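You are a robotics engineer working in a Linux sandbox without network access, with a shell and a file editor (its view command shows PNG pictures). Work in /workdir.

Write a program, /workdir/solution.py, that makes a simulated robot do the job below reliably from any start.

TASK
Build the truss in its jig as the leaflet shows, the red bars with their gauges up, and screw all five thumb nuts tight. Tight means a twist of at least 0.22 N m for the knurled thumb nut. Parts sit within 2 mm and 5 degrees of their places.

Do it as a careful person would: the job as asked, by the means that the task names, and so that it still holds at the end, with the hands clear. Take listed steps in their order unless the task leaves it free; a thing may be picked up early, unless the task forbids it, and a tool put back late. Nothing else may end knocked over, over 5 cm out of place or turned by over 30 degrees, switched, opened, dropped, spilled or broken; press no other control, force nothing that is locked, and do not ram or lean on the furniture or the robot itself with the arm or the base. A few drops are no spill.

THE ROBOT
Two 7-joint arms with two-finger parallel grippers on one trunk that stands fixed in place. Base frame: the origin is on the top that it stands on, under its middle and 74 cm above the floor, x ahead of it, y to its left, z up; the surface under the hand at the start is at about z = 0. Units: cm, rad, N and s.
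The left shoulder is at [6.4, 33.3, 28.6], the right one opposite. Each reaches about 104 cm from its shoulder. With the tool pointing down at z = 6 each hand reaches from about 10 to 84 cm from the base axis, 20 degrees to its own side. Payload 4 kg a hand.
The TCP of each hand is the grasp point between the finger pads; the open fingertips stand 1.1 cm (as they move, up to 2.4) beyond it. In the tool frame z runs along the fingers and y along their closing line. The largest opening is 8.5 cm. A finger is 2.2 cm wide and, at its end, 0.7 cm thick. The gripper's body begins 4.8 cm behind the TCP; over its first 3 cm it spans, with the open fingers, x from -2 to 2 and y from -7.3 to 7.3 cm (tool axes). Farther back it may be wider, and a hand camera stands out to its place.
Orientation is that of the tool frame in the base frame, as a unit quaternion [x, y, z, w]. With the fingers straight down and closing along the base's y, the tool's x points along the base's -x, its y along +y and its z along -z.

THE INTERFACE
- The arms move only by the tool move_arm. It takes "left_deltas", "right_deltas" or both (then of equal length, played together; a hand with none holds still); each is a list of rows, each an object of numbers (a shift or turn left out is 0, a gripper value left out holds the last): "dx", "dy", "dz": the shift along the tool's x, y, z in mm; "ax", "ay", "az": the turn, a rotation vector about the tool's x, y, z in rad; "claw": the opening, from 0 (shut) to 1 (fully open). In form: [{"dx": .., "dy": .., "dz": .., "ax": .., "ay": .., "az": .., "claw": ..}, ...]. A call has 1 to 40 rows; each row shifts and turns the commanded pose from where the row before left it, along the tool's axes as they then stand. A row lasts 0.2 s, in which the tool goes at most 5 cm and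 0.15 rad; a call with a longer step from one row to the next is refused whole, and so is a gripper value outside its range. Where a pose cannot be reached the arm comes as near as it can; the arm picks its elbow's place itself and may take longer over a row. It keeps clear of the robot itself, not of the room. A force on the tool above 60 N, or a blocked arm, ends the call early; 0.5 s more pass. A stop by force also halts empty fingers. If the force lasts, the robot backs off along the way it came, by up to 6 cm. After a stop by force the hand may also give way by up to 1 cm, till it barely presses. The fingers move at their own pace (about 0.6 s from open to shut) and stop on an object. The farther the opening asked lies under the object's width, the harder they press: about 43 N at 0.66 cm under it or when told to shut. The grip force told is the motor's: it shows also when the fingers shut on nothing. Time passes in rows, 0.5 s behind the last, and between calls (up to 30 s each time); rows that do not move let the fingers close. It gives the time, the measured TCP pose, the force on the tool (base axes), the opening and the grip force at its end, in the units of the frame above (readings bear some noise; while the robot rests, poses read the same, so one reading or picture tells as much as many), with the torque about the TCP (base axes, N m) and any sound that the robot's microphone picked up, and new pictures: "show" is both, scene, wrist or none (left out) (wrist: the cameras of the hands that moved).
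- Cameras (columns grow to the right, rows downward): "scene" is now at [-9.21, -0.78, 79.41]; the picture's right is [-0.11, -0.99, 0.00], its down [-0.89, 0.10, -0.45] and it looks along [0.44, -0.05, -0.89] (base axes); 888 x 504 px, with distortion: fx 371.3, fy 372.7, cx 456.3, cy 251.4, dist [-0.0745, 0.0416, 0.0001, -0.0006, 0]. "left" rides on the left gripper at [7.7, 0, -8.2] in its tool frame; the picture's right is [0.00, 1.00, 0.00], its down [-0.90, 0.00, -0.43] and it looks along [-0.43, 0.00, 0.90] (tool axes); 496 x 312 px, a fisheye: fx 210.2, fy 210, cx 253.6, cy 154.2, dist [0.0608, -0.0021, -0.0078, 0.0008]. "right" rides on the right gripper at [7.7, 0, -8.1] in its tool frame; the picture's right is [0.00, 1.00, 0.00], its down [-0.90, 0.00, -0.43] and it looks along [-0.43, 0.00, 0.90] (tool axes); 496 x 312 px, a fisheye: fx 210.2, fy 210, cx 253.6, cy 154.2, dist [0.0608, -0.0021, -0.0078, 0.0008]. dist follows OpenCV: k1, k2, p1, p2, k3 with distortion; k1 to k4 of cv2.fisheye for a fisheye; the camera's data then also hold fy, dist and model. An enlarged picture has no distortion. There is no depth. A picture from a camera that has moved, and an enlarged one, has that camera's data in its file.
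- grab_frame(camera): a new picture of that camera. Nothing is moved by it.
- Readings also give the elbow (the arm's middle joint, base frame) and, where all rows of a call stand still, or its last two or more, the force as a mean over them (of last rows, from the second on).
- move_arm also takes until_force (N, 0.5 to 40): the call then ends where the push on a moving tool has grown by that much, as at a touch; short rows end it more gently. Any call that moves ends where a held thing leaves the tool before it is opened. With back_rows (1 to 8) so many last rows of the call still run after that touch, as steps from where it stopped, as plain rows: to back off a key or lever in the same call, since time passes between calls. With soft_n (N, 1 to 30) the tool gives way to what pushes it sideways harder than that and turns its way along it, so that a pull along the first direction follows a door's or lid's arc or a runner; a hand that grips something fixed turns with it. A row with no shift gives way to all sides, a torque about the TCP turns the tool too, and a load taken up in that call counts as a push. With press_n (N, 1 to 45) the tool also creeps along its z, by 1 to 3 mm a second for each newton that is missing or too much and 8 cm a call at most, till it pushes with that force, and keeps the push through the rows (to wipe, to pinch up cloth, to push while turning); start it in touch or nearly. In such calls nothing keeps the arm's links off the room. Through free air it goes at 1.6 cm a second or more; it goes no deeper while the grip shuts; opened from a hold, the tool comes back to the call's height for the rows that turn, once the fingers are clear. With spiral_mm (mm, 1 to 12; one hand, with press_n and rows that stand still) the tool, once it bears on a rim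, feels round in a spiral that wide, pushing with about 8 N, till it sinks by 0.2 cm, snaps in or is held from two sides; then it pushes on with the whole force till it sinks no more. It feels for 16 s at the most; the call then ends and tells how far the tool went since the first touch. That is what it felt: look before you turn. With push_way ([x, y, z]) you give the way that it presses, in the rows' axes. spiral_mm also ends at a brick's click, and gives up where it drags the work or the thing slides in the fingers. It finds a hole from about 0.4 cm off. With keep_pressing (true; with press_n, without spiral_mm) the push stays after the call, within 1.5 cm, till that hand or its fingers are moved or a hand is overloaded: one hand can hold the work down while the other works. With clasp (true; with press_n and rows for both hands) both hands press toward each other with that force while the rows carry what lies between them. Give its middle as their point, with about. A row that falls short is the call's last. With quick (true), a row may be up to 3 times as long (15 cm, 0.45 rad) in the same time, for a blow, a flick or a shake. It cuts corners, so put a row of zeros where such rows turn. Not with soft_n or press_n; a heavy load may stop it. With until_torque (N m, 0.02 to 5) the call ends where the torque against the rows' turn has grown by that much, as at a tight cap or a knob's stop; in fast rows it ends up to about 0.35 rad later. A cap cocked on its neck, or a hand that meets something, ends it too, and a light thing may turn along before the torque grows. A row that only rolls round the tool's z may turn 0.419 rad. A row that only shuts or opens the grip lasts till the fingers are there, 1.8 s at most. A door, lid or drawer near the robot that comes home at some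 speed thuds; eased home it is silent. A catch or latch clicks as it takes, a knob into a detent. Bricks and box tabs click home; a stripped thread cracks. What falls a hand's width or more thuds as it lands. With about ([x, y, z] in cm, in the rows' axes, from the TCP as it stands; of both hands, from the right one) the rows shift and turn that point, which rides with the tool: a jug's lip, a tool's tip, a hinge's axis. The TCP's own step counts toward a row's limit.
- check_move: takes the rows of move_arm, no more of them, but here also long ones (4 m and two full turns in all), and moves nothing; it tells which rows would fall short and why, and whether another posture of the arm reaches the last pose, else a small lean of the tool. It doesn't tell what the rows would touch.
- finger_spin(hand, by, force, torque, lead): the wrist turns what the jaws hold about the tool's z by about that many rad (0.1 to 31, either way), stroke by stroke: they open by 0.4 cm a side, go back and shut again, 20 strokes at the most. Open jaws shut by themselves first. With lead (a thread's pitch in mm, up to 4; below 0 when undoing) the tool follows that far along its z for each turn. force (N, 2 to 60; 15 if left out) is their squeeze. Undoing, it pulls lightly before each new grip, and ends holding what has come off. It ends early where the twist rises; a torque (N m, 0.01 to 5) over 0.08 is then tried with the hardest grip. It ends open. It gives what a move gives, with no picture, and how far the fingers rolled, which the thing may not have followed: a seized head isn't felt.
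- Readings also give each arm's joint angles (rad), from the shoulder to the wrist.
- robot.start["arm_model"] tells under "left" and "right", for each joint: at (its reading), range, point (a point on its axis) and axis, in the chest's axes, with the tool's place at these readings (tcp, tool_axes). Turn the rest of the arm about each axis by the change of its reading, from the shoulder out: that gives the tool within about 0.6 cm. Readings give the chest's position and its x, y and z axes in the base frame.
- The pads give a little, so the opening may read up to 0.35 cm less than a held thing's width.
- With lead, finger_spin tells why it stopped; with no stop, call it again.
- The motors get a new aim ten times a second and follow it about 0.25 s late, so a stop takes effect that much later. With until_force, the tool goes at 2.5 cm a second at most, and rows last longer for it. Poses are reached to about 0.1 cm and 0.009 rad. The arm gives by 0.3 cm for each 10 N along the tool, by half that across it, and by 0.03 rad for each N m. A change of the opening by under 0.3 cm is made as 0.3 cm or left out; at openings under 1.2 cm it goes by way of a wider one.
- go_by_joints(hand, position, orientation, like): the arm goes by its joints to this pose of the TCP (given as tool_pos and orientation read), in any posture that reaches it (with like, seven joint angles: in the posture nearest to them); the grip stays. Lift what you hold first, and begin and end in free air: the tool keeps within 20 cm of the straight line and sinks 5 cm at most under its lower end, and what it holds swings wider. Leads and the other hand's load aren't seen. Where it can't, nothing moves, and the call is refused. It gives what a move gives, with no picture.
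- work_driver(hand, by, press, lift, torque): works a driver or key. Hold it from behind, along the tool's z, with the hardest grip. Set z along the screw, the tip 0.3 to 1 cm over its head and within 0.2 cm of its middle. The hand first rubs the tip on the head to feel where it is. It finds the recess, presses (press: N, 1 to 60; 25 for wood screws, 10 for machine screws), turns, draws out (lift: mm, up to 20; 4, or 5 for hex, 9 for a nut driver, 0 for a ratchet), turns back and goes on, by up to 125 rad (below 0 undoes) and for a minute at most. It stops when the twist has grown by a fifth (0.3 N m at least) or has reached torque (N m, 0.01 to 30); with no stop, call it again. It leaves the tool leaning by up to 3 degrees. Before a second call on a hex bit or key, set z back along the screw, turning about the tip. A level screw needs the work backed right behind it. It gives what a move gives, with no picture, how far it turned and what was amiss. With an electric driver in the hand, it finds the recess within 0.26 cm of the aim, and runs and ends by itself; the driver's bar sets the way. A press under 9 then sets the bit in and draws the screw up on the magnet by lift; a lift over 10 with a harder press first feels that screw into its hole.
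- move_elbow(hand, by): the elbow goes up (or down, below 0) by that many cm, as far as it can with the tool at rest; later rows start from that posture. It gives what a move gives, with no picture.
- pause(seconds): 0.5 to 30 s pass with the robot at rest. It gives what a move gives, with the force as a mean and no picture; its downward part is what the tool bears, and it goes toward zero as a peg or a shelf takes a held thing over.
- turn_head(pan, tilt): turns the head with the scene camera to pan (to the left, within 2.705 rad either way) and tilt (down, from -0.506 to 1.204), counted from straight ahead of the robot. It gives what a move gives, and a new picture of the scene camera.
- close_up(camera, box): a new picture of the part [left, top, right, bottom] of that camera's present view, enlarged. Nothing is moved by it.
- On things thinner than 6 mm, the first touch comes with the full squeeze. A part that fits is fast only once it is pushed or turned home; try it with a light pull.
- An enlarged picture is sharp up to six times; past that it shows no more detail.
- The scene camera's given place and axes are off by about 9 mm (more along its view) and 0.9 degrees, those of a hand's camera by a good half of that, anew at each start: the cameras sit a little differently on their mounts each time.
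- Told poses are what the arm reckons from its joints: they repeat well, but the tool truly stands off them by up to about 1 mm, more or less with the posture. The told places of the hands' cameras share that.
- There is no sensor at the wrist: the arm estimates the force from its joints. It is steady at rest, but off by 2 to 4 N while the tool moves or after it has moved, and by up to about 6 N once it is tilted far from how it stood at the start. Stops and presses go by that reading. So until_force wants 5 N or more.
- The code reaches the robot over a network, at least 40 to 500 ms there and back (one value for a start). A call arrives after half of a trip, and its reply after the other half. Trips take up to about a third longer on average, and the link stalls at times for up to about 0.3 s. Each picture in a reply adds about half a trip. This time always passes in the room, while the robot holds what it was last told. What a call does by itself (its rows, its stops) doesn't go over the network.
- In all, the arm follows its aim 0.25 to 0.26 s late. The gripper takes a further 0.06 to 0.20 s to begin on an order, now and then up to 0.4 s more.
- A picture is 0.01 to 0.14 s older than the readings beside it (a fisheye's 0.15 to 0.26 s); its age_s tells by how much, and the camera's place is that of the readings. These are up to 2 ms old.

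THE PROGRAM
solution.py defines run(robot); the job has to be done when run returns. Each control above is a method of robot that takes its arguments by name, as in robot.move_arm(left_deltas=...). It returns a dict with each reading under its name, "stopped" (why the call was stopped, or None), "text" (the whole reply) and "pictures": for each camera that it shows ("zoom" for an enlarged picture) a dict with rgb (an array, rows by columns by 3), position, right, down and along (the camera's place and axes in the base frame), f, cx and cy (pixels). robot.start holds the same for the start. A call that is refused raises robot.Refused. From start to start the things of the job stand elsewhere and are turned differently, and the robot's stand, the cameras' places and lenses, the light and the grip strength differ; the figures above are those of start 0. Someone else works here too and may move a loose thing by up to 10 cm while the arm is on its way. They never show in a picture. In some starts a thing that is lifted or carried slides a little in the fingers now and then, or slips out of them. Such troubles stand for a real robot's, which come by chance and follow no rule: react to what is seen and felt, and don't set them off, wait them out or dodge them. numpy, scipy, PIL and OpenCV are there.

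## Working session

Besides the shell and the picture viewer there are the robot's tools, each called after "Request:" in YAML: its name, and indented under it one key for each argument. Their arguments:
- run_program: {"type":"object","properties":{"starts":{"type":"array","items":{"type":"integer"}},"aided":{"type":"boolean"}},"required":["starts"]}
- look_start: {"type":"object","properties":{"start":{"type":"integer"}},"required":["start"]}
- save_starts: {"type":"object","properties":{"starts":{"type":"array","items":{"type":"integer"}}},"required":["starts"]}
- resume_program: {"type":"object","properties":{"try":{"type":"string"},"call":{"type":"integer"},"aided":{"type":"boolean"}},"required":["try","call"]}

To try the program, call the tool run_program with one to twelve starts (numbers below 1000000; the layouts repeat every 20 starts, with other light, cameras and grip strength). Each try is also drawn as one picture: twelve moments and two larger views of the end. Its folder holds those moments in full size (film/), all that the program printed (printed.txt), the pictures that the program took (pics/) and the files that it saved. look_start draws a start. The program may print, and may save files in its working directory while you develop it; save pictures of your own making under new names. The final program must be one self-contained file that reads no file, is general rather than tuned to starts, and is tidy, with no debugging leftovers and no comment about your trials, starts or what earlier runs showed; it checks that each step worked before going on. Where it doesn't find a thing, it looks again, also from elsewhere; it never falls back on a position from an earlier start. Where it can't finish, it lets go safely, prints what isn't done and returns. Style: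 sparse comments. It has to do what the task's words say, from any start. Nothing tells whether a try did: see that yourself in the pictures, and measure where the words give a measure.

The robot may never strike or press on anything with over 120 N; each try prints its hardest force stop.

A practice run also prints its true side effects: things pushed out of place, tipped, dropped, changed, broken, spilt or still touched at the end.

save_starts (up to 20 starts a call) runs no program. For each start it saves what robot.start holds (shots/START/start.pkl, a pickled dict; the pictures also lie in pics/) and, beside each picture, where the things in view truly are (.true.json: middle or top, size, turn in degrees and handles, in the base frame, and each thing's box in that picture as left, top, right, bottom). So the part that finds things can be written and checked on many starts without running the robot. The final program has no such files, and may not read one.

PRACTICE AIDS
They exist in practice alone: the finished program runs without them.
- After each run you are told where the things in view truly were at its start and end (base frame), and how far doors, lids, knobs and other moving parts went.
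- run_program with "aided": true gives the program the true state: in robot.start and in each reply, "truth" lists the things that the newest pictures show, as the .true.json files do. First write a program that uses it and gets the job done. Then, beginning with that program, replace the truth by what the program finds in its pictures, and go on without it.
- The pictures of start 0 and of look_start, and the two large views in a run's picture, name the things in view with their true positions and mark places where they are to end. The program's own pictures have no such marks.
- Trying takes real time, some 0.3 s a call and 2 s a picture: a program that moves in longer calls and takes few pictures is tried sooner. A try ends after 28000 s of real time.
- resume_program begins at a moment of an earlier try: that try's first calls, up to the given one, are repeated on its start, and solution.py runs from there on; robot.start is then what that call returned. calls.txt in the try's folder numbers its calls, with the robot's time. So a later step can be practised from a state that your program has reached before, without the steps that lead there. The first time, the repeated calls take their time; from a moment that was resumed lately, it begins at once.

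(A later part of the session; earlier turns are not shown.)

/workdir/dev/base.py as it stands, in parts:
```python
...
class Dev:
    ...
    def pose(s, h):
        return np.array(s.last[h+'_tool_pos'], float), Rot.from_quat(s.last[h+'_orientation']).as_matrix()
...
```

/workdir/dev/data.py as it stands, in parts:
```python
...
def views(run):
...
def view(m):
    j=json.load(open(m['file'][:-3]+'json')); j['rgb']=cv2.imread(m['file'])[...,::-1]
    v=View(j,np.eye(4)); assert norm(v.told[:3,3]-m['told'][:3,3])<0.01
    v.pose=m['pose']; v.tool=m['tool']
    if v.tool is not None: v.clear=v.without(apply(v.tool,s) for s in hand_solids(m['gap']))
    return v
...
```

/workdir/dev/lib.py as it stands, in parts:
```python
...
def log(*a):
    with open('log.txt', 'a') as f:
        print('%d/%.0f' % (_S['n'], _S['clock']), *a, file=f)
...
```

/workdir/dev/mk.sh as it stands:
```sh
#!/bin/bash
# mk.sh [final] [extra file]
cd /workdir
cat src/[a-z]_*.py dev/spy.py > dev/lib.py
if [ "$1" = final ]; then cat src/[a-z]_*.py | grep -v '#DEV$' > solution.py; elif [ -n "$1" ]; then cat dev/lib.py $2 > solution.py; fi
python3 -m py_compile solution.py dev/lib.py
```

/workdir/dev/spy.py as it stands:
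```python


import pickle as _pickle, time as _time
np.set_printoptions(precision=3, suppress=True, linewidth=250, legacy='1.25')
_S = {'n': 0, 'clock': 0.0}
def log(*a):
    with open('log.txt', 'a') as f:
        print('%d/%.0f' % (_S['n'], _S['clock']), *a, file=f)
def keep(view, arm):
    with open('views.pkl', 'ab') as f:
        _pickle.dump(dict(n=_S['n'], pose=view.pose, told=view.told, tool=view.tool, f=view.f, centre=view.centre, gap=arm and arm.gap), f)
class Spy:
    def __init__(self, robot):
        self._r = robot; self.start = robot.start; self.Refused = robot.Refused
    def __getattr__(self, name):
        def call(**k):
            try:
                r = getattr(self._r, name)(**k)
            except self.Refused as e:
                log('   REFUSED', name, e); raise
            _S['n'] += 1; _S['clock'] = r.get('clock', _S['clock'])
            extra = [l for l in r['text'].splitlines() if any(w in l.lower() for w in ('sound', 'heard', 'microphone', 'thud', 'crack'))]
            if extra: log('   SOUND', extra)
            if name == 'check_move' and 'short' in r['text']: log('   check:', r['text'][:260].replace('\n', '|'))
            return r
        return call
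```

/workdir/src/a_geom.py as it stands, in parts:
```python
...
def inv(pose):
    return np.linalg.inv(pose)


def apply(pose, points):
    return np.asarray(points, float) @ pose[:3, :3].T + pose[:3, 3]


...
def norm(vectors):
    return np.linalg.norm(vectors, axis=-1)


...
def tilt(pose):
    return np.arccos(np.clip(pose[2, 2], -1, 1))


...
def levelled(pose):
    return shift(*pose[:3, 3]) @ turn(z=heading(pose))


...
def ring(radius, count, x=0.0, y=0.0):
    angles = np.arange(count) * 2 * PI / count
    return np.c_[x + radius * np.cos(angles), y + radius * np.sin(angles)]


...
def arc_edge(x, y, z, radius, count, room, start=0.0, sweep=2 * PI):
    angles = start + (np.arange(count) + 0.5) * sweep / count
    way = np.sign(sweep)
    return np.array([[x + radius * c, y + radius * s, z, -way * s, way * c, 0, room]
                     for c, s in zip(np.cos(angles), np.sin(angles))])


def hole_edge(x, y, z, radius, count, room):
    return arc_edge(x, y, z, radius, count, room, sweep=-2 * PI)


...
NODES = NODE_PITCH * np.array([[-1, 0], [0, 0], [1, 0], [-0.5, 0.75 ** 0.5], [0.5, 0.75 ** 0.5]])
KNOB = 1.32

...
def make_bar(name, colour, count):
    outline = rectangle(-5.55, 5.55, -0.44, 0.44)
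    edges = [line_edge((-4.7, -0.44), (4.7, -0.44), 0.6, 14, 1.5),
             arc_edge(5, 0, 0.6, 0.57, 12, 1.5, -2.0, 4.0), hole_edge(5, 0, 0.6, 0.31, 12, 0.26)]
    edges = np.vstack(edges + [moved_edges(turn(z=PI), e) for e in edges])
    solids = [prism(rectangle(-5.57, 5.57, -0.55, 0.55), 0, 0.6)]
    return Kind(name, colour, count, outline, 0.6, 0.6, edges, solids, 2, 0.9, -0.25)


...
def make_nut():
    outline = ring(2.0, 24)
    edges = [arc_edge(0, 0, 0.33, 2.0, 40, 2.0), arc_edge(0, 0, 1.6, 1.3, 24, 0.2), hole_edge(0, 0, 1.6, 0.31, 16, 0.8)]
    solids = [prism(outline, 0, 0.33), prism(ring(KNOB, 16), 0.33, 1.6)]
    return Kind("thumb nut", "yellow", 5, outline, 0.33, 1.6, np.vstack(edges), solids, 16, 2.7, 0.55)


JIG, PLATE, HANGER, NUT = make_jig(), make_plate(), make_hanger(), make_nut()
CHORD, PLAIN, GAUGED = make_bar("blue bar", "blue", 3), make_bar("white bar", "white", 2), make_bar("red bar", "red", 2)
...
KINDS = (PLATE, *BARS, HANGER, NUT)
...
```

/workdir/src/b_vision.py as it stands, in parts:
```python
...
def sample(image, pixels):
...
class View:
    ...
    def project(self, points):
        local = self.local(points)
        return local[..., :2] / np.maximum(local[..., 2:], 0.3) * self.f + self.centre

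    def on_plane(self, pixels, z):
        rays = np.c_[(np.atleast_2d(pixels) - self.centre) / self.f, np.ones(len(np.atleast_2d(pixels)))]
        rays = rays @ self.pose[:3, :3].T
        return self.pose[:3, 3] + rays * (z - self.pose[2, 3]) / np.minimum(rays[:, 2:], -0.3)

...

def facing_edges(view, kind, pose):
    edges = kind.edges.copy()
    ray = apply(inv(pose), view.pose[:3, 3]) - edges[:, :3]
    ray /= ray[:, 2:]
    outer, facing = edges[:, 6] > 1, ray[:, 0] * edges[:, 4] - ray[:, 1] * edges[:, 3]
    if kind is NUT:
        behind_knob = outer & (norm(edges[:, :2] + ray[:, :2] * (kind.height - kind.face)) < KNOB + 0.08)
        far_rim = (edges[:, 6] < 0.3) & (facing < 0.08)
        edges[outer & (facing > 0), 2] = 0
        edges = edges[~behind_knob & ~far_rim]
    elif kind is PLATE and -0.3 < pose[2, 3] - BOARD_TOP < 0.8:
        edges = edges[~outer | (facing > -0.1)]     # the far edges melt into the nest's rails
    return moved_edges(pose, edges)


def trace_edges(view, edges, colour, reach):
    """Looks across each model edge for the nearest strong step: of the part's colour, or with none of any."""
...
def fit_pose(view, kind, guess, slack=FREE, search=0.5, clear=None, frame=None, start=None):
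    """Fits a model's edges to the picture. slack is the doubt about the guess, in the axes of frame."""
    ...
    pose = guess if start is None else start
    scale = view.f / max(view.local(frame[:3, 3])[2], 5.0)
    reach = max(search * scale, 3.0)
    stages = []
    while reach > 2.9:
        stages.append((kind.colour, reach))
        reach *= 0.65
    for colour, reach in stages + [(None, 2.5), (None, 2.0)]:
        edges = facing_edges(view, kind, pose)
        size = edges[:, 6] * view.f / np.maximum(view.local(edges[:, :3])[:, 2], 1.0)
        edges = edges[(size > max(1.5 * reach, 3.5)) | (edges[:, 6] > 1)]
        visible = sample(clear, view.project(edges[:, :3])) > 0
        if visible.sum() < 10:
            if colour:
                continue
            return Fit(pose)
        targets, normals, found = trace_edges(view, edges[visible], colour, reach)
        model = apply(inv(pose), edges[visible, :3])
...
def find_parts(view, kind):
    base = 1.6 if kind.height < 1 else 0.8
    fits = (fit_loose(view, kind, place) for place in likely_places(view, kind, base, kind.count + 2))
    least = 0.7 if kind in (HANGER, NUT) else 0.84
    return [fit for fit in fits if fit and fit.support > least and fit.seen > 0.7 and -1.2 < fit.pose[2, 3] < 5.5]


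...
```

```bash
cd /workdir && python3 - <<'EOF'
p='src/a_geom.py'; s=open(p).read()
s=s.replace("KNOB = 1.32","KNOB = 1.4")
s=s.replace("outline = ring(2.0, 24)","outline = ring(2.1, 24)")
s=s.replace("arc_edge(0, 0, 0.33, 2.0, 40, 2.0), arc_edge(0, 0, 1.6, 1.3, 24, 0.2), hole_edge(0, 0, 1.6, 0.31, 16, 0.8)","arc_edge(0, 0, 0.33, 2.1, 40, 2.0), arc_edge(0, 0, 1.6, 1.35, 24, 0.2), hole_edge(0, 0, 1.6, 0.32, 16, 0.8)")
s=s.replace("(-4.7, -0.44), (4.7, -0.44)","(-4.7, -0.45), (4.7, -0.45)")
open(p,'w').write(s)
p='src/b_vision.py'; s=open(p).read()
s=s.replace("def facing_edges(view, kind, pose):\n","def facing_edges(view, kind, pose, by_colour=False):\n    \"\"\"The model edges that can be seen from the camera; by colour, a near side face counts with the part.\"\"\"\n")
s=s.replace('''        edges[outer & (facing > 0), 2] = 0
''','')
s=s.replace('''    if kind is NUT:
        behind_knob''','''    if by_colour and kind not in (JIG, PLATE):
        edges[outer & (facing > 0), 2] *= 0.5
    if kind is NUT:
        behind_knob''')
s=s.replace("edges = facing_edges(view, kind, pose)\n        size","edges = facing_edges(view, kind, pose, colour)\n        size")
open(p,'w').write(s)
EOF
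dev/mk.sh; cd dev; cat > t_res.py <<'EOF'
from data import *
import re
def nums(s): return [float(x) for x in re.findall(r'-?\d+\.?\d*(?:e-?\d+)?',s)]
K={k.name:k for k in KINDS}; Z={PLATE:.8,NUT:.8,HANGER:1.6,CHORD:1.8,PLAIN:1.8,GAUGED:1.8}
R={}; ZZ={}
for run in ('010_start0','010_start3','010_start14','010_start17'):
    V=views(run)
    for l in open(f'../runs/{run}/log.txt'):
        w=l.split(); n=int(w[0].split('/')[0])
        if w[1]=='seat': k=K[' '.join(w[3:5])]
        if w[1]!='look': continue
        a=nums(' '.join(w[2:])); v=view(V[n])
        if a[-1]>0.1 or abs(a[2])<12 or abs(a[3]-Z[k]-.3)>0.6: continue
        F=[f for f in find_parts(v,k) if norm(f.pose[:2,3]-a[1:3])<1]
        if not F: print('none',run,n); continue
        f=F[0]; ZZ.setdefault((k.name,run[4:]),[]).append((f.pose[2,3]-Z[k],tilt(f.pose),f.support))
        p=levelled(f.pose); p[:3,3]=v.on_plane(v.project(apply(p,[0,0,k.face])),Z[k]+k.face)[0]-[0,0,k.face]
        f=fit_pose(v,k,p,(1,1,.001,.001,.001,.1),0.1)
        e=facing_edges(v,k,f.pose); px=v.project(e[:,:3]); vis=sample(v.clear,px)>0
        tg,nm,fd=trace_edges(v,e,None,2.5)
        per=((v.project(e[:,:3]+0.01*np.cross([0,0,1],e[:,3:6]))-px)*nm).sum(1)*100
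        off=((tg-px)*nm).sum(1)/per; ray=v.pose[:3,3]-e[:,:3]; ray/=ray[:,2:]; fc=ray[:,0]*e[:,4]-ray[:,1]*e[:,3]
        m=apply(inv(f.pose),e[:,:3])
        for i in np.where(vis&fd)[0]:
            tag=('end' if abs(m[i,0])>4.65 and e[i,6]>1 else 'x' if k is HANGER and abs(m[i,0])>2.4 else '')
            R.setdefault((k.name,float(e[i,6]),tag),{}).setdefault('near' if fc[i]>.15 else 'far' if fc[i]<-.15 else 'side',[]).append(off[i])
for k,d in sorted(R.items()): print(k,{a:round(float(np.median(b)),3) for a,b in sorted(d.items())})
for k,a in sorted(ZZ.items()): print(k,len(a),np.median(a,0),np.std(a,0)[0].round(2))
EOF
OMP_NUM_THREADS=1 python3 t_res.py
```

```text
none 010_start0 395
none 010_start0 426
none 010_start0 501
none 010_start0 538
none 010_start14 307
none 010_start14 344
none 010_start14 381
none 010_start14 560
none 010_start14 671
('blue bar', 0.26, '') {'far': -0.011, 'near': -0.019, 'side': 0.017}
('blue bar', 1.5, '') {'side': 0.015}
('blue bar', 1.5, 'end') {'far': -0.031, 'near': -0.045, 'side': -0.022}
('gusset plate', 0.12, '') {'far': -0.054, 'near': 0.004, 'side': 0.009}
('gusset plate', 0.15, '') {'far': -0.039, 'near': 0.016, 'side': 0.015}
('gusset plate', 2.0, '') {'far': 0.023, 'near': 0.007, 'side': 0.012}
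('load hanger', 0.3, '') {'far': -0.038, 'near': -0.028, 'side': -0.018}
('load hanger', 0.7, '') {'far': -0.007, 'near': -0.048, 'side': -0.019}
('load hanger', 2.0, '') {'far': -0.02, 'side': -0.019}
('load hanger', 2.0, 'x') {'far': -0.027, 'near': -0.003}
('red bar', 0.26, '') {'far': -0.009, 'near': -0.014, 'side': 0.011}
('red bar', 1.5, '') {'side': 0.01}
('red bar', 1.5, 'end') {'far': -0.041, 'near': -0.037, 'side': -0.03}
('thumb nut', 0.2, '') {'near': -0.02, 'side': -0.023}
('thumb nut', 0.8, '') {'far': -0.018, 'near': 0.013, 'side': -0.002}
('thumb nut', 2.0, '') {'far': -0.006, 'near': -0.003, 'side': -0.006}
('white bar', 0.26, '') {'far': -0.049, 'near': -0.035, 'side': -0.011}
('white bar', 1.5, '') {'side': -0.001}
('white bar', 1.5, 'end') {'far': -0.071, 'near': -0.021, 'side': -0.039}
('blue bar', 'start0') 5 [0.358 0.028 0.868] 0.24
('blue bar', 'start14') 3 [0.303 0.037 0.882] 0.28
('blue bar', 'start17') 8 [0.234 0.026 0.888] 0.07
('blue bar', 'start3') 3 [0.263 0.022 0.882] 0.07
('gusset plate', 'start0') 4 [-0.06   0.011  0.98 ] 0.04
('gusset plate', 'start14') 6 [-0.058  0.01   1.   ] 0.11
('gusset plate', 'start17') 6 [-0.056  0.012  0.971] 0.02
('gusset plate', 'start3') 6 [-0.092  0.009  1.   ] 0.06
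('load hanger', 'start0') 1 [-0.145  0.013  0.921] 0.0
('load hanger', 'start14') 2 [0.201 0.014 0.803] 0.02
('red bar', 'start0') 3 [0.333 0.023 0.895] 0.16
('red bar', 'start14') 3 [0.335 0.029 0.895] 0.08
('thumb nut', 'start0') 5 [0.053 0.004 1.   ] 0.26
('thumb nut', 'start14') 1 [0.202 0.031 0.737] 0.0
('white bar', 'start0') 2 [0.017 0.014 0.895] 0.05
('white bar', 'start14') 2 [-0.145  0.03   0.895] 0.08
('white bar', 'start3') 8 [0.238 0.007 0.855] 0.03
```

```bash
cd /workdir && ls && wc -l src/*.py && cat dev/mk.sh && cat src/a_geom.py
```

```text
__pycache__
dev
mont.py
pics
runs
shots
solution.py
src
start0
truthsum.py
v
  215 src/a_geom.py
  312 src/b_vision.py
  149 src/c_arm.py
  635 src/d_job.py
 1311 total
#!/bin/bash
# mk.sh [final] [extra file]
cd /workdir
cat src/[a-z]_*.py dev/spy.py > dev/lib.py
if [ "$1" = final ]; then cat src/[a-z]_*.py | grep -v '#DEV$' > solution.py; elif [ -n "$1" ]; then cat dev/lib.py $2 > solution.py; fi
python3 -m py_compile solution.py dev/lib.py
"""Builds the truss in its jig: plates, blue, white and red bars, hanger, thumb nuts.

Lengths are in cm. Poses are 4x4 matrices. A part's frame has its origin in the
middle of its underside; the jig's lies on the table under the hanger's nest.
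"""
from dataclasses import dataclass
from itertools import takewhile

import cv2
import numpy as np
from scipy.optimize import least_squares
from scipy.spatial.transform import Rotation

PI = np.pi


# ---------------------------------------------------------------- poses

def shift(x=0.0, y=0.0, z=0.0):
    pose = np.eye(4)
    pose[:3, 3] = x, y, z
    return pose


def turn(x=0.0, y=0.0, z=0.0):
    pose = np.eye(4)
    pose[:3, :3] = cv2.Rodrigues(np.array([x, y, z], float))[0]
    return pose


def inv(pose):
    return np.linalg.inv(pose)


def apply(pose, points):
    return np.asarray(points, float) @ pose[:3, :3].T + pose[:3, 3]


def rotvec(pose):
    return Rotation.from_matrix(pose[:3, :3]).as_rotvec()


def norm(vectors):
    return np.linalg.norm(vectors, axis=-1)


def wrap(angle):
    return (angle + PI) % (2 * PI) - PI


def tilt(pose):
    return np.arccos(np.clip(pose[2, 2], -1, 1))


def heading(pose):
    return np.arctan2(pose[1, 0] - pose[0, 1], pose[0, 0] + pose[1, 1])


def levelled(pose):
    return shift(*pose[:3, 3]) @ turn(z=heading(pose))


def apart(a, b):
    return norm(a[:2, 3] - b[:2, 3])


DOWN = turn(x=PI)


# ---------------------------------------------------------------- shapes

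def ring(radius, count, x=0.0, y=0.0):
    angles = np.arange(count) * 2 * PI / count
    return np.c_[x + radius * np.cos(angles), y + radius * np.sin(angles)]


def rectangle(x0, x1, y0, y1):
    return np.array([[x0, y0], [x1, y0], [x1, y1], [x0, y1]], float)


def prism(outline, z0, z1):
    return np.array([[x, y, z] for z in (z0, z1) for x, y in outline])


def line_edge(a, b, z, count, room):
    """Edge samples: point, direction (the face lies to its left), room to the next edge."""
    a, b = np.array(a, float), np.array(b, float)
    along = (b - a) / norm(b - a)
    return np.array([[*(a + (b - a) * (i + 1) / (count + 1)), z, *along, 0, room] for i in range(count)])


def polygon_edge(outline, z, count, room):
    return np.vstack([line_edge(a, b, z, count, room) for a, b in zip(outline, np.roll(outline, -1, 0))])


def arc_edge(x, y, z, radius, count, room, start=0.0, sweep=2 * PI):
    angles = start + (np.arange(count) + 0.5) * sweep / count
    way = np.sign(sweep)
    return np.array([[x + radius * c, y + radius * s, z, -way * s, way * c, 0, room]
                     for c, s in zip(np.cos(angles), np.sin(angles))])


def hole_edge(x, y, z, radius, count, room):
    return arc_edge(x, y, z, radius, count, room, sweep=-2 * PI)


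def moved_edges(pose, edges):
    return np.c_[apply(pose, edges[:, :3]), edges[:, 3:6] @ pose[:3, :3].T, edges[:, 6]]


@dataclass(eq=False)
class Kind:
    name: str
    colour: str
    count: int
    outline: np.ndarray
    face: float             # height of the face that the outline bounds
    height: float
    edges: np.ndarray
    solids: list            # convex pieces
    symmetry: int
    width: float = 0.0      # between the fingers
    floor: float = 0.0      # how low the fingertips go on it

    def like(self, pose, other):
        """The pose, turned by the part's symmetry to be most like the other."""
        angle, step = heading(inv(pose) @ other), 2 * PI / self.symmetry
        return pose @ turn(z=angle if self is NUT else round(angle / step) * step)


NODE_PITCH, PIN_CIRCLE, BOARD_TOP, PLATE_TOP, BAR_TOP, STUD_TOP = 13.0, 1.5, 1.4, 2.6, 3.2, 4.1
NODES = NODE_PITCH * np.array([[-1, 0], [0, 0], [1, 0], [-0.5, 0.75 ** 0.5], [0.5, 0.75 ** 0.5]])
KNOB = 1.4


def make_jig():
    board = rectangle(-17, 17, -6.6, 15.4)
    rail = np.vstack([line_edge((-1.11, 2.675), (1.11, 2.675), 1.9, 4, 1.0),
                      line_edge((1.11, 2.255), (-1.11, 2.255), 1.75, 2, 0.16),
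                      line_edge((1.11, 2.675), (1.11, 2.41), 1.9, 1, 0.3),
                      line_edge((-1.11, 2.41), (-1.11, 2.675), 1.9, 1, 0.3)])
    edges = [moved_edges(shift(*node) @ turn(z=k * PI / 3), rail) for node in NODES for k in range(6)]
    edges += [polygon_edge(rectangle(-1, 1, -5.64, -4.84)[::-1], PLATE_TOP, 3, 0.6),
              polygon_edge(board, BOARD_TOP, 16, 4.0)]
    return Kind("jig", "black", 1, board, BOARD_TOP, PLATE_TOP, np.vstack(edges), [prism(board, 0, BOARD_TOP)], 2)


def make_plate():
    outline = ring(2.525, 6)
    edges = [polygon_edge(outline, 1.2, 10, 2.0), arc_edge(0, 0, 2.7, 0.2, 10, 0.15)]
    edges += [arc_edge(x, y, 1.76, 0.13, 4, 0.12) for x, y in ring(PIN_CIRCLE, 6)]
    solids = [prism(outline, 0, 1.2), prism(ring(0.3, 6), 1.2, 2.7)]
    return Kind("gusset plate", "white", 5, outline, 1.2, 2.7, np.vstack(edges), solids, 6, 4.4, 0.45)


def make_bar(name, colour, count):
    outline = rectangle(-5.55, 5.55, -0.44, 0.44)
    edges = [line_edge((-4.7, -0.45), (4.7, -0.45), 0.6, 14, 1.5),
             arc_edge(5, 0, 0.6, 0.57, 12, 1.5, -2.0, 4.0), hole_edge(5, 0, 0.6, 0.31, 12, 0.26)]
    edges = np.vstack(edges + [moved_edges(turn(z=PI), e) for e in edges])
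    solids = [prism(rectangle(-5.57, 5.57, -0.55, 0.55), 0, 0.6)]
    return Kind(name, colour, count, outline, 0.6, 0.6, edges, solids, 2, 0.9, -0.25)


def make_hanger():
    outline = rectangle(-2.44, 2.44, -1.32, 1.32)
    edges = [polygon_edge(outline, 0.6, 10, 2.0), hole_edge(-1.05, 0, 0.6, 0.63, 16, 0.7)]
    edges += [hole_edge(1.97, y, 0.6, 0.31, 10, 0.3) for y in (-0.75, 0.75)]
    return Kind("load hanger", "green", 1, outline, 0.6, 0.6, np.vstack(edges), [prism(outline, 0, 0.6)], 1, 2.66, 0.08)


def make_nut():
    outline = ring(2.1, 24)
    edges = [arc_edge(0, 0, 0.33, 2.1, 40, 2.0), arc_edge(0, 0, 1.6, 1.35, 24, 0.2), hole_edge(0, 0, 1.6, 0.32, 16, 0.8)]
    solids = [prism(outline, 0, 0.33), prism(ring(KNOB, 16), 0.33, 1.6)]
    return Kind("thumb nut", "yellow", 5, outline, 0.33, 1.6, np.vstack(edges), solids, 16, 2.7, 0.55)


JIG, PLATE, HANGER, NUT = make_jig(), make_plate(), make_hanger(), make_nut()
CHORD, PLAIN, GAUGED = make_bar("blue bar", "blue", 3), make_bar("white bar", "white", 2), make_bar("red bar", "red", 2)
BARS = (CHORD, PLAIN, GAUGED)
KINDS = (PLATE, *BARS, HANGER, NUT)


# ---------------------------------------------------------------- the hand

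OPENING = 8.5


def fingertip(gap):
    """How far the fingertips stand beyond the TCP."""
    return np.sqrt(5.7 ** 2 - (gap / 2 - 0.55) ** 2) - 3.3


HAND_CORNERS = np.array([[x, side * y, z] for side in (1, -1) for x, y, z in
                         [(10, 2.3, -7.5), (9, 4.5, -14), (2, 6.8, -5), (-2, 6.8, -5), (-4, 3, -14), (4, 3, -30)]])


def grasps(kind):
    """Tool poses in the part's frame, each with its lean about the closing line."""
    count = {PLATE: 6, NUT: 12}.get(kind, 2)
    for lean in np.arange(-6, 7) * 0.085:
        for k in range(count):
            tips = shift(-0.3 if kind is HANGER else 0, 0, kind.floor + 1.1 * abs(np.sin(lean)))
            yield tips @ turn(z=2 * PI * k / count) @ DOWN @ turn(y=lean) @ shift(z=-fingertip(kind.width)), abs(lean)


def hand_solids(gap):
    y, tip = gap / 2, fingertip(gap)
    finger = [prism(rectangle(-1.15, 1.15, y, y + 0.8), tip - 3.9, tip),
              np.vstack([prism(rectangle(-0.8, 0.8, y + 0.5, y + 1.4), tip - 3, tip - 1.6),
                         prism(rectangle(-1.5, 1.5, y + 0.45, y + 2.5), tip - 5.5, tip - 3.9)]),
              np.vstack([prism(rectangle(-2, 2, y + 0.45, y + 2.5), tip - 5.5, tip - 3.9),
                         prism(rectangle(-2, 2, 0.7, 7.3), -10, -9)])]
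    return finger + [solid * [1, -1, 1] for solid in finger] + [prism(rectangle(-3, 3, -4, 4), -7, -4.8)]
```

```bash
cd /workdir && cat src/b_vision.py
```

```text
# ---------------------------------------------------------------- seeing

def camera_pose(picture):
    pose = shift(*picture["position"])
    axes = np.array([picture["right"], picture["down"], picture["along"]]).T
    pose[:3, :3] = Rotation.from_matrix(axes).as_matrix()
    return pose


def sample(image, pixels):
    pixels = np.asarray(pixels, np.float32)
    if not len(pixels):
        return np.zeros((0,) + image.shape[2:])
    grid = pixels.reshape(len(pixels), -1, 2)
    values = cv2.remap(image, grid, None, cv2.INTER_LINEAR, borderMode=cv2.BORDER_REPLICATE)
    return values.reshape(pixels.shape[:-1] + image.shape[2:])


def correlate(image, kernel):
    return cv2.filter2D(image, -1, kernel, borderType=cv2.BORDER_CONSTANT)


def likeness(rgb, colour):
    r, g, b = np.moveaxis(np.log(rgb + 20.0), -1, 0)
    if colour == "white":
        return np.minimum(np.minimum(r, g), b)
    if colour == "black":
        return -g
    if colour == "blue":
        return np.minimum(b - r, 2 * (b - g))
    if colour == "red":
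        return r - g - np.maximum(g - b, 0)
    if colour == "green":
        return g - np.maximum(r, b)
    return np.minimum(r, g) - b - np.maximum(r - g - 0.35, 0)


class View:
    """An undistorted picture with the pose of its camera."""

    def __init__(self, picture, correction):
        self.rgb = cv2.GaussianBlur(picture["rgb"].astype(np.float32), (0, 0), 0.7)
        self.f = picture["f"]
        self.centre = np.array([picture["cx"], picture["cy"]]) - 0.5
        self.told = camera_pose(picture)
        self.pose = self.told @ correction
        self.tool = None
        self.clear = np.zeros(self.rgb.shape[:2], np.uint8)
        self.clear[3:-3, 3:-3] = 1
        self.tints = {}

    def tint(self, colour):
        if colour not in self.tints:
            self.tints[colour] = likeness(self.rgb, colour)
        return self.tints[colour]

    def local(self, points):
        return (points - self.pose[:3, 3]) @ self.pose[:3, :3]

    def project(self, points):
        local = self.local(points)
        return local[..., :2] / np.maximum(local[..., 2:], 0.3) * self.f + self.centre

    def on_plane(self, pixels, z):
        rays = np.c_[(np.atleast_2d(pixels) - self.centre) / self.f, np.ones(len(np.atleast_2d(pixels)))]
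        rays = rays @ self.pose[:3, :3].T
        return self.pose[:3, 3] + rays * (z - self.pose[2, 3]) / np.minimum(rays[:, 2:], -0.3)

    def without(self, solids):
        """The mask of what is seen past these convex solids."""
        clear = self.clear.copy()
        for solid in solids:
            hull = cv2.convexHull(np.clip(self.project(solid), -9999, 9999).round().astype(np.int32))
            cv2.fillConvexPoly(clear, hull, 0)
            cv2.polylines(clear, [hull], True, 0, 3)
        return clear


def solids_at(kind, pose):
    return [apply(pose, solid) for solid in kind.solids]


def facing_edges(view, kind, pose, by_colour=False):
    """The model edges that can be seen from the camera; by colour, a near side face counts with the part."""
    edges = kind.edges.copy()
    ray = apply(inv(pose), view.pose[:3, 3]) - edges[:, :3]
    ray /= ray[:, 2:]
    outer, facing = edges[:, 6] > 1, ray[:, 0] * edges[:, 4] - ray[:, 1] * edges[:, 3]
    if by_colour and kind not in (JIG, PLATE):
        edges[outer & (facing > 0), 2] *= 0.5
    if kind is NUT:
        behind_knob = outer & (norm(edges[:, :2] + ray[:, :2] * (kind.height - kind.face)) < KNOB + 0.08)
        far_rim = (edges[:, 6] < 0.3) & (facing < 0.08)
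        edges = edges[~behind_knob & ~far_rim]
    elif kind is PLATE and -0.3 < pose[2, 3] - BOARD_TOP < 0.8:
        edges = edges[~outer | (facing > -0.1)]     # the far edges melt into the nest's rails
    return moved_edges(pose, edges)


def trace_edges(view, edges, colour, reach):
    """Looks across each model edge for the nearest strong step: of the part's colour, or with none of any."""
    pixels = view.project(edges[:, :3])
    along = view.project(edges[:, :3] + 0.01 * edges[:, 3:6]) - pixels
    along /= norm(along)[:, None] + 1e-12
    inward = along[:, ::-1] * [1, -1]
    steps = np.arange(-np.ceil(reach) - 1.5, np.ceil(reach) + 2, 0.5)
    grid = (pixels[:, None, None] + steps[:, None, None] * inward[:, None, None]
            + np.array([-1.2, 0, 1.2])[:, None] * along[:, None, None])
    if colour:
        profile = sample(view.tint(colour), grid).mean(2)
        slope = (profile[:, 2:] - profile[:, :-2]) / 0.025
    else:
        profile = sample(view.rgb, grid).mean(2)
        slope = norm(profile[:, 2:] - profile[:, :-2]) / 5
    before, here, after, steps = slope[:, :-2], slope[:, 1:-1], slope[:, 2:], steps[2:-2]
    peak = (here >= before) & (here > after) & (here > 1) & (here > 0.25 * here.max(1, keepdims=True))
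    merit = peak * np.sqrt(np.abs(here)) * np.exp(-(steps / reach) ** 2)
    best = np.arange(len(edges)), merit.argmax(1)
    bend = np.minimum(before[best] - 2 * here[best] + after[best], -1e-6)
    found = merit[best] > 0
    offset = np.where(found, steps[best[1]] + 0.25 * (before[best] - after[best]) / bend, 0)
    return pixels + inward * offset[:, None], inward, found


@dataclass
class Fit:
    pose: np.ndarray
    support: float = 0.0    # share of the visible model edges that the picture bears out
    seen: float = 0.0       # share of the model edges that are visible
    matches: tuple = None   # model points, their pixels, edge normals


FREE = (1.5, 1.5, 1.5, 0.3, 0.3, 0.3)
STEADY = (0.4, 0.4, 0.08, 0.006, 0.006, 0.02)


def fit_pose(view, kind, guess, slack=FREE, search=0.5, clear=None, frame=None, start=None):
    """Fits a model's edges to the picture. slack is the doubt about the guess, in the axes of frame."""
    clear = view.clear if clear is None else clear
    frame = guess @ shift(z=kind.face) if frame is None else frame
    stiffness = np.diag(1 / np.square(slack))
    pose = guess if start is None else start
    scale = view.f / max(view.local(frame[:3, 3])[2], 5.0)
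    reach = max(search * scale, 3.0)
    stages = []
    while reach > 2.9:
        stages.append((kind.colour, reach))
        reach *= 0.65
    for colour, reach in stages + [(None, 2.5), (None, 2.0)]:
        edges = facing_edges(view, kind, pose, colour)
        size = edges[:, 6] * view.f / np.maximum(view.local(edges[:, :3])[:, 2], 1.0)
        edges = edges[(size > max(1.5 * reach, 3.5)) | (edges[:, 6] > 1)]
        visible = sample(clear, view.project(edges[:, :3])) > 0
        if visible.sum() < 10:
            if colour:
                continue
            return Fit(pose)
        targets, normals, found = trace_edges(view, edges[visible], colour, reach)
        model = apply(inv(pose), edges[visible, :3])
        for spread in (reach / 2, reach / 3, reach / 4):
            points = apply(pose, model)
            local = view.local(points)
            error = ((view.project(points) - targets) * normals).sum(1)
            slope = np.c_[normals, -(normals * local[:, :2]).sum(1) / local[:, 2]] * view.f / local[:, 2:]
            slope = slope @ view.pose[:3, :3].T @ frame[:3, :3]
            moved = inv(frame) @ pose @ inv(guess) @ frame
            jacobian = np.c_[slope, np.cross(apply(inv(frame), points) - moved[:3, 3], slope)]
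            weight = found / (1 + (error / spread) ** 2) ** 2 / (reach / 2.5) ** 2
            step = -np.linalg.solve(jacobian.T * weight @ jacobian + stiffness,
                                    jacobian.T @ (weight * error) + stiffness @ np.r_[moved[:3, 3], rotvec(moved)])
            moved[:3, :3] = turn(*step[3:])[:3, :3] @ moved[:3, :3]
            moved[:3, 3] += step[:3]
            pose = frame @ moved @ inv(frame) @ guess
    good = found & (np.abs(error) < max(0.9, 0.03 * scale))
    return Fit(pose, good.mean(), visible.mean(), (model[good], targets[good], normals[good]))


def likely_places(view, kind, base, most):
    """Level poses on the plane z = base at which a patch of the kind's colour and outline shows."""
    cell, rim = (0.5, 2.0) if kind is JIG else (0.2, 0.6)
    z, eye = base + kind.face, view.pose[:3, 3]
    rows, columns = view.clear.shape
    corners = view.on_plane([[0, 0], [columns, 0], [0, rows], [columns, rows]], z)[:, :2]
    sight = (3.0 if kind is JIG else 1.2) * eye[2]
    low = np.max([corners.min(0), eye[:2] - sight, (0, -70)], 0)
    high = np.min([corners.max(0), eye[:2] + sight, (65, 70)], 0)
    if (high - low).min() < 5:
        return []
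    xs, ys = np.meshgrid(np.arange(low[0], high[0], cell), np.arange(low[1], high[1], cell))
    pixels = view.project(np.dstack([xs, ys, np.full(xs.shape, z)]))
    valid = sample(view.clear, pixels).astype(np.float32)
    plan = sample(cv2.GaussianBlur(view.rgb, (0, 0), 0.3 * cell * view.f / eye[2]), pixels)
    tint = likeness(plan, kind.colour)
    tint = (tint - np.median(tint)) * valid
    across, down = (cv2.Sobel(np.log(plan + 20), -1, *order, scale=1 / 8) for order in ((1, 0), (0, 1)))
    weight = valid / ((across ** 2 + down ** 2).sum(2) + 0.002)
    grain = (across ** 2 - down ** 2).sum(2) * weight, (2 * across * down).sum(2) * weight

    half = int((norm(kind.outline).max() + rim) / cell) + 1
    disc = cv2.getStructuringElement(cv2.MORPH_ELLIPSE, (2 * round(rim / cell) + 1,) * 2)
    border = kind.edges[kind.edges[:, 6] > 1]
    best, best_angle = np.zeros(xs.shape, np.float32), np.zeros(xs.shape)
    spacing = {PLATE: 0.175, HANGER: 0.2, NUT: 1.0}.get(kind, 0.0785)
    for angle in np.arange(0, 2 * PI / max(kind.symmetry, 2), spacing):
        inside = np.zeros((2 * half + 1,) * 2, np.float32)
        outline = kind.outline @ turn(z=angle)[:2, :2].T / cell + half
        cv2.fillConvexPoly(inside, (outline * 16).round().astype(np.int32), 1, shift=4)
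        around = cv2.dilate(inside, disc) - inside
        score = np.minimum(1.5 * correlate(tint, inside / inside.sum() - around / around.sum()), 0.5)
        edges = moved_edges(turn(z=angle), border)
        at, twice = (edges[:, 1::-1] / cell + half).round().astype(int), 2 * np.arctan2(edges[:, 4], edges[:, 3])
        for field, values in zip(grain, (np.cos(twice), np.sin(twice))):
            kernel = np.zeros_like(inside)
            np.add.at(kernel, tuple(at.T), -values / len(edges))
            score += correlate(field, kernel)
        better = score > best
        best[better], best_angle[better] = score[better], angle
    places = []
    while len(places) < most and best.max() > (0.3 if kind is JIG else 0.85):
        at = np.unravel_index(best.argmax(), best.shape)
        places.append(shift(xs[at], ys[at], base) @ turn(z=best_angle[at]))
        outline = (kind.outline @ places[-1][:2, :2].T / cell + at[::-1]).round().astype(np.int32)
        cv2.fillConvexPoly(best, outline, 0)
        cv2.polylines(best, [outline], True, 0, 7)
    return places


def find_jig(view, hint=None):
    middle = shift(*JIG.outline.mean(0))

    def guesses():
        if hint is not None:
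            yield hint
        for place in likely_places(view, JIG, 0.0, 3):
            yield from (place, place @ middle @ turn(z=PI) @ inv(middle))

    best = Fit(hint)
    for guess in guesses():
        fit = fit_pose(view, JIG, guess, (2, 2, 2, 0.03, 0.03, 0.1), 2.0, frame=guess @ middle)
        if fit.support > best.support and fit.seen > 0.4:
            best = fit
        if best.support > 0.85:
            break
    return best if best.support > 0.42 else None


def has_colour(view, kind, pose, share):
    """Whether the face has the kind's colour, and stands out by it along this share of its border."""
    border = moved_edges(pose, kind.edges[kind.edges[:, 6] > 1])
    if kind in BARS:
        border = border[norm(border[:, :3] - pose[:3, 3]) < 4.6]
    inward = np.cross(pose[:3, 2], border[:, 3:6])
    inner, outer = (view.project(border[:, :3] + depth * inward) for depth in (0.25, -0.6))
    visible = sample(view.clear, inner) > 0
    if visible.sum() < 8:
        return False
    face, ground = (sample(view.rgb, pixels[visible]) for pixels in (inner, outer))
    tint = likeness(face, kind.colour)
    if kind.colour == "white" and np.ptp(np.log(np.median(face, 0) + 20)) > 0.2:
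        return False
    least = {"white": 4.7, "blue": 0.3, "red": 0.35, "green": 0.27, "yellow": 0.18}[kind.colour]
    stands_out = np.mean(tint - likeness(ground, kind.colour) > 0.08)
    return np.median(tint) > least and stands_out >= share


def best_fit(view, kind, guess, starts, **options):
    """Fits from one start after another till a fit is beyond doubt."""
    best = Fit(guess)
    for start in starts:
        fit = fit_pose(view, kind, start if guess is None else guess, start=start, **options)
        if fit.support > best.support + 0.01 and fit.seen > 0.3:
            best = fit
        if best.support > 0.92:
            break
    return best


def fit_loose(view, kind, place):
    face = shift(z=kind.face)
    starts = [place, place @ turn(z=PI)] if kind is HANGER else [place]
    tips = [(0, 0.12), (0, -0.12), (0, 0.25), (0, -0.25)] if kind in BARS else ring(0.28, 6)
    starts += [start @ face @ turn(*tip) @ inv(face) for tip in tips for start in starts]
    fit = best_fit(view, kind, None, starts, slack=(1.5, 1.5, 1.0, 0.04 if kind in BARS else 0.3, 0.3, 0.3), search=0.6)
    return fit if fit.support > 0.7 and has_colour(view, kind, fit.pose, 0.65 if kind in BARS else 0.4) else None


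def find_parts(view, kind):
    base = 1.6 if kind.height < 1 else 0.8
    fits = (fit_loose(view, kind, place) for place in likely_places(view, kind, base, kind.count + 2))
    least = 0.7 if kind in (HANGER, NUT) else 0.84
    return [fit for fit in fits if fit and fit.support > least and fit.seen > 0.7 and -1.2 < fit.pose[2, 3] < 5.5]


def calibrate(views, fits, known=None):
    """Finds how a camera really sits, from a known jig or, along with the jig, from views at several rolls."""
    def unpack(p):
        return shift(*p[:3]) @ turn(*p[3:6]), shift(p[6], p[7]) @ turn(z=p[8]) if known is None else known

    def errors(p):
        correction, jig = unpack(p)
        parts = [p[:3] / 1.0, p[3:6] / 0.02]
        for view, (model, targets, normals) in zip(views, (fit.matches for fit in fits)):
            view.pose = view.told @ correction
            parts.append(((view.project(apply(jig, model)) - targets) * normals).sum(1))
        return np.concatenate(parts)

    start = np.r_[np.zeros(6), fits[0].pose[:2, 3], heading(fits[0].pose)][:9 if known is None else 6]
    rough = least_squares(errors, start, x_scale="jac")
    fine = least_squares(errors, rough.x, x_scale="jac", loss="soft_l1", f_scale=0.5)
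    return unpack(fine.x)
```

```bash
cd /workdir && cat src/c_arm.py
```

```text
# ---------------------------------------------------------------- moving

class Trouble(Exception):
    """A step did not go as meant."""


WRIST = 30.95               # from the wrist's centre to the TCP
NEAR_BOX = (138, 40, 370, 272)
WIDE_BOX = (74, 4, 434, 244)


class Arm:
    def __init__(self, robot, name):
        self.robot, self.name = robot, name
        self.side = 1 if name == "left" else -1
        joints = np.array(robot.start["arm_model"][name]["point"]) + robot.start["chest position"]
        self.shoulder = np.r_[joints[0, :2], joints[1, 2]]
        self.correction = np.eye(4)
        self.note(robot.start)
        self.aim = self.tool
        self.mount = None

    def note(self, reply):
        self.reply = reply
        self.tool = shift(*self.reading("tool_pos"))
        self.tool[:3, :3] = Rotation.from_quat(self.reading("orientation")).as_matrix()
        self.gap = self.reading("finger_gap")

    def reading(self, what):
        return self.reply[f"{self.name}_{what}"]

    def look(self, box=NEAR_BOX):
        picture = self.robot.close_up(camera=self.name, box=list(box))["pictures"]["zoom"]
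        view = View(picture, self.correction)
        if self.mount is None:
            self.note(self.robot.pause(seconds=0.5))
            self.mount = inv(self.tool) @ view.told
        view.tool = view.told @ inv(self.mount)
        view.clear = view.without(apply(view.tool, solid) for solid in hand_solids(self.gap))
        keep(view, self)  #DEV
        return view

    def polar(self, pose):
        """Wrist radius and bearing round the shoulder, TCP height, roll from the bearing, and lean."""
        wrist = pose[:3, 3] - WRIST * pose[:3, 2] - self.shoulder
        bearing = np.arctan2(wrist[1], wrist[0])
        upright = turn(z=-bearing) @ pose @ DOWN
        roll = heading(upright)
        return np.r_[norm(wrist[:2]), bearing, pose[2, 3], roll, rotvec(upright @ turn(z=-roll))[:2]]

    def from_polar(self, radius, bearing, z, roll, lean_x=0.0, lean_y=0.0):
        pose = turn(z=bearing) @ turn(lean_x, lean_y) @ turn(z=roll) @ DOWN
        pose[:2, 3] = self.shoulder[:2] + radius * np.array([np.cos(bearing), np.sin(bearing)]) + WRIST * pose[:2, 2]
        pose[2, 3] = z
        return pose

    def stretch(self, pose):
        return norm(pose[:3, 3] - WRIST * pose[:3, 2] - self.shoulder)

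    def route(self, goals, height, start=None):
        """Up to the height, across by way of the goals but wide of the shoulder, and down to the last."""
        stops = np.array([self.polar(pose) for pose in [self.aim if start is None else start, *goals]])
        stops[:, 2] = np.maximum(stops[:, 2], height)
        if start is None and abs(stops[0, 3]) > 2.3 and stops[0, 3] * self.side * self.reading("joint angles")[6] > 0:
            stops[0, 3] -= 2 * PI * np.sign(stops[0, 3])
        path = []
        for a, b in zip(stops, stops[1:]):
            first, last = a[0] * np.exp(1j * a[1]), b[0] * np.exp(1j * b[1])
            legs = int(max(abs(b[1] - a[1]) / 0.3, abs(b[3] - a[3]) / 0.7, norm(b[4:] - a[4:]) / 0.2)) + 1
            for share in np.linspace(0, 1, legs + 1):
                wrist = first + (last - first) * share
                radius = max(abs(wrist), min(a[0], b[0], 28.0))
                path.append(self.from_polar(radius, np.angle(wrist), *(a + (b - a) * share)[2:]))
        return path + [goals[-1]]

    def rows(self, path, step, swing):
        rows, here = [], self.aim
        for goal in path:
            travel, spin = goal[:3, 3] - here[:3, 3], rotvec(inv(here) @ goal)
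            count = int(np.ceil(max(norm(travel) / step, norm(spin) / swing) - 1e-4))
            for i in range(count):
                axes = (here @ turn(*spin * i / count))[:3, :3]
                values = np.r_[10 * travel @ axes, spin] / count
                rows.append(dict(zip(("dx", "dy", "dz", "ax", "ay", "az"), values.tolist())))
            here = goal
        return rows

    def can_follow(self, path):
        rows = self.rows(path, 100.0, 1.5)
        try:
            return not rows or "short" not in self.robot.check_move(**{f"{self.name}_deltas": rows})["text"]
        except self.robot.Refused:
            return False

    def send(self, rows, **options):
        for first in range(0, len(rows), 40):
            self.note(self.robot.move_arm(**{f"{self.name}_deltas": rows[first:first + 40]}, **options))
            if self.reply["stopped"] or "short" in self.reply["text"]: log('   stop', (self.reply["stopped"] or '').split(';')[0].replace('the force on the tool changed by as much as was asked', 'touch'), [l for l in self.reply["text"].splitlines() if 'short' in l])  #DEV
            if self.reply["stopped"]:
                break
        return self.reply["stopped"]

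    def follow(self, path, step=4.0, swing=0.145, gap=None, rest=0, **options):
        """Moves through the poses; returns why it stopped early, or None."""
        rows = self.rows(path, step, swing) + [{} for _ in range(rest)] or [{}]
        if gap is not None:
            rows[0]["claw"] = gap / OPENING
        stopped = self.send(rows, **options)
        self.aim = path[-1].copy()
        if apart(self.aim, self.tool) > 0.6 or norm(rotvec(inv(self.aim) @ self.tool)) > 0.04:
            self.aim = self.tool
            return stopped or "out of reach"
        if stopped or abs(self.aim[2, 3] - self.tool[2, 3]) > 0.6 + 0.04 * options.get("until_force", 0):
            self.aim[2, 3] = self.tool[2, 3]
            return stopped or "out of reach"
        if rest:
            drift = inv(self.aim) @ self.tool
            self.aim = self.aim @ shift(*0.4 * drift[:3, 3]) @ turn(*0.3 * rotvec(drift))
        return None

    def go(self, path, **options):
        stopped = self.follow(path, **options)
        if stopped:
            raise Trouble(f"the {self.name} arm stopped: {stopped}")

    def grip(self, gap):
        self.send([{"claw": float(np.clip(gap / OPENING, 0, 1))}])

    def home(self):
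        return self.from_polar(33.0, 0.8 * self.side, 30.0, 0.0)

    def unwind(self):
        """Takes the plain elbow-up posture, high above the table."""
        radius, bearing, _, roll = self.polar(self.aim)[:4]
        self.follow([shift(z=max(0.0, 14 - self.aim[2, 3])) @ self.aim,
                     self.from_polar(min(radius, 36.0), bearing, 36.0, roll)])
        for outward in (0.4, 0.0, 0.8, -0.4):
            goal = self.from_polar(36.0, outward * self.side, 36.0, 0.0)
            try:
                self.note(self.robot.go_by_joints(
                    hand=self.name, position=goal[:3, 3].tolist(),
                    orientation=Rotation.from_matrix(goal[:3, :3]).as_quat().tolist(),
                    like=[-outward, 0.12, 0.0, 1.56, 0.0, 1.46, 0.0]))
            except self.robot.Refused:
                continue
            self.aim = self.tool if self.reply["stopped"] else goal
            return
```

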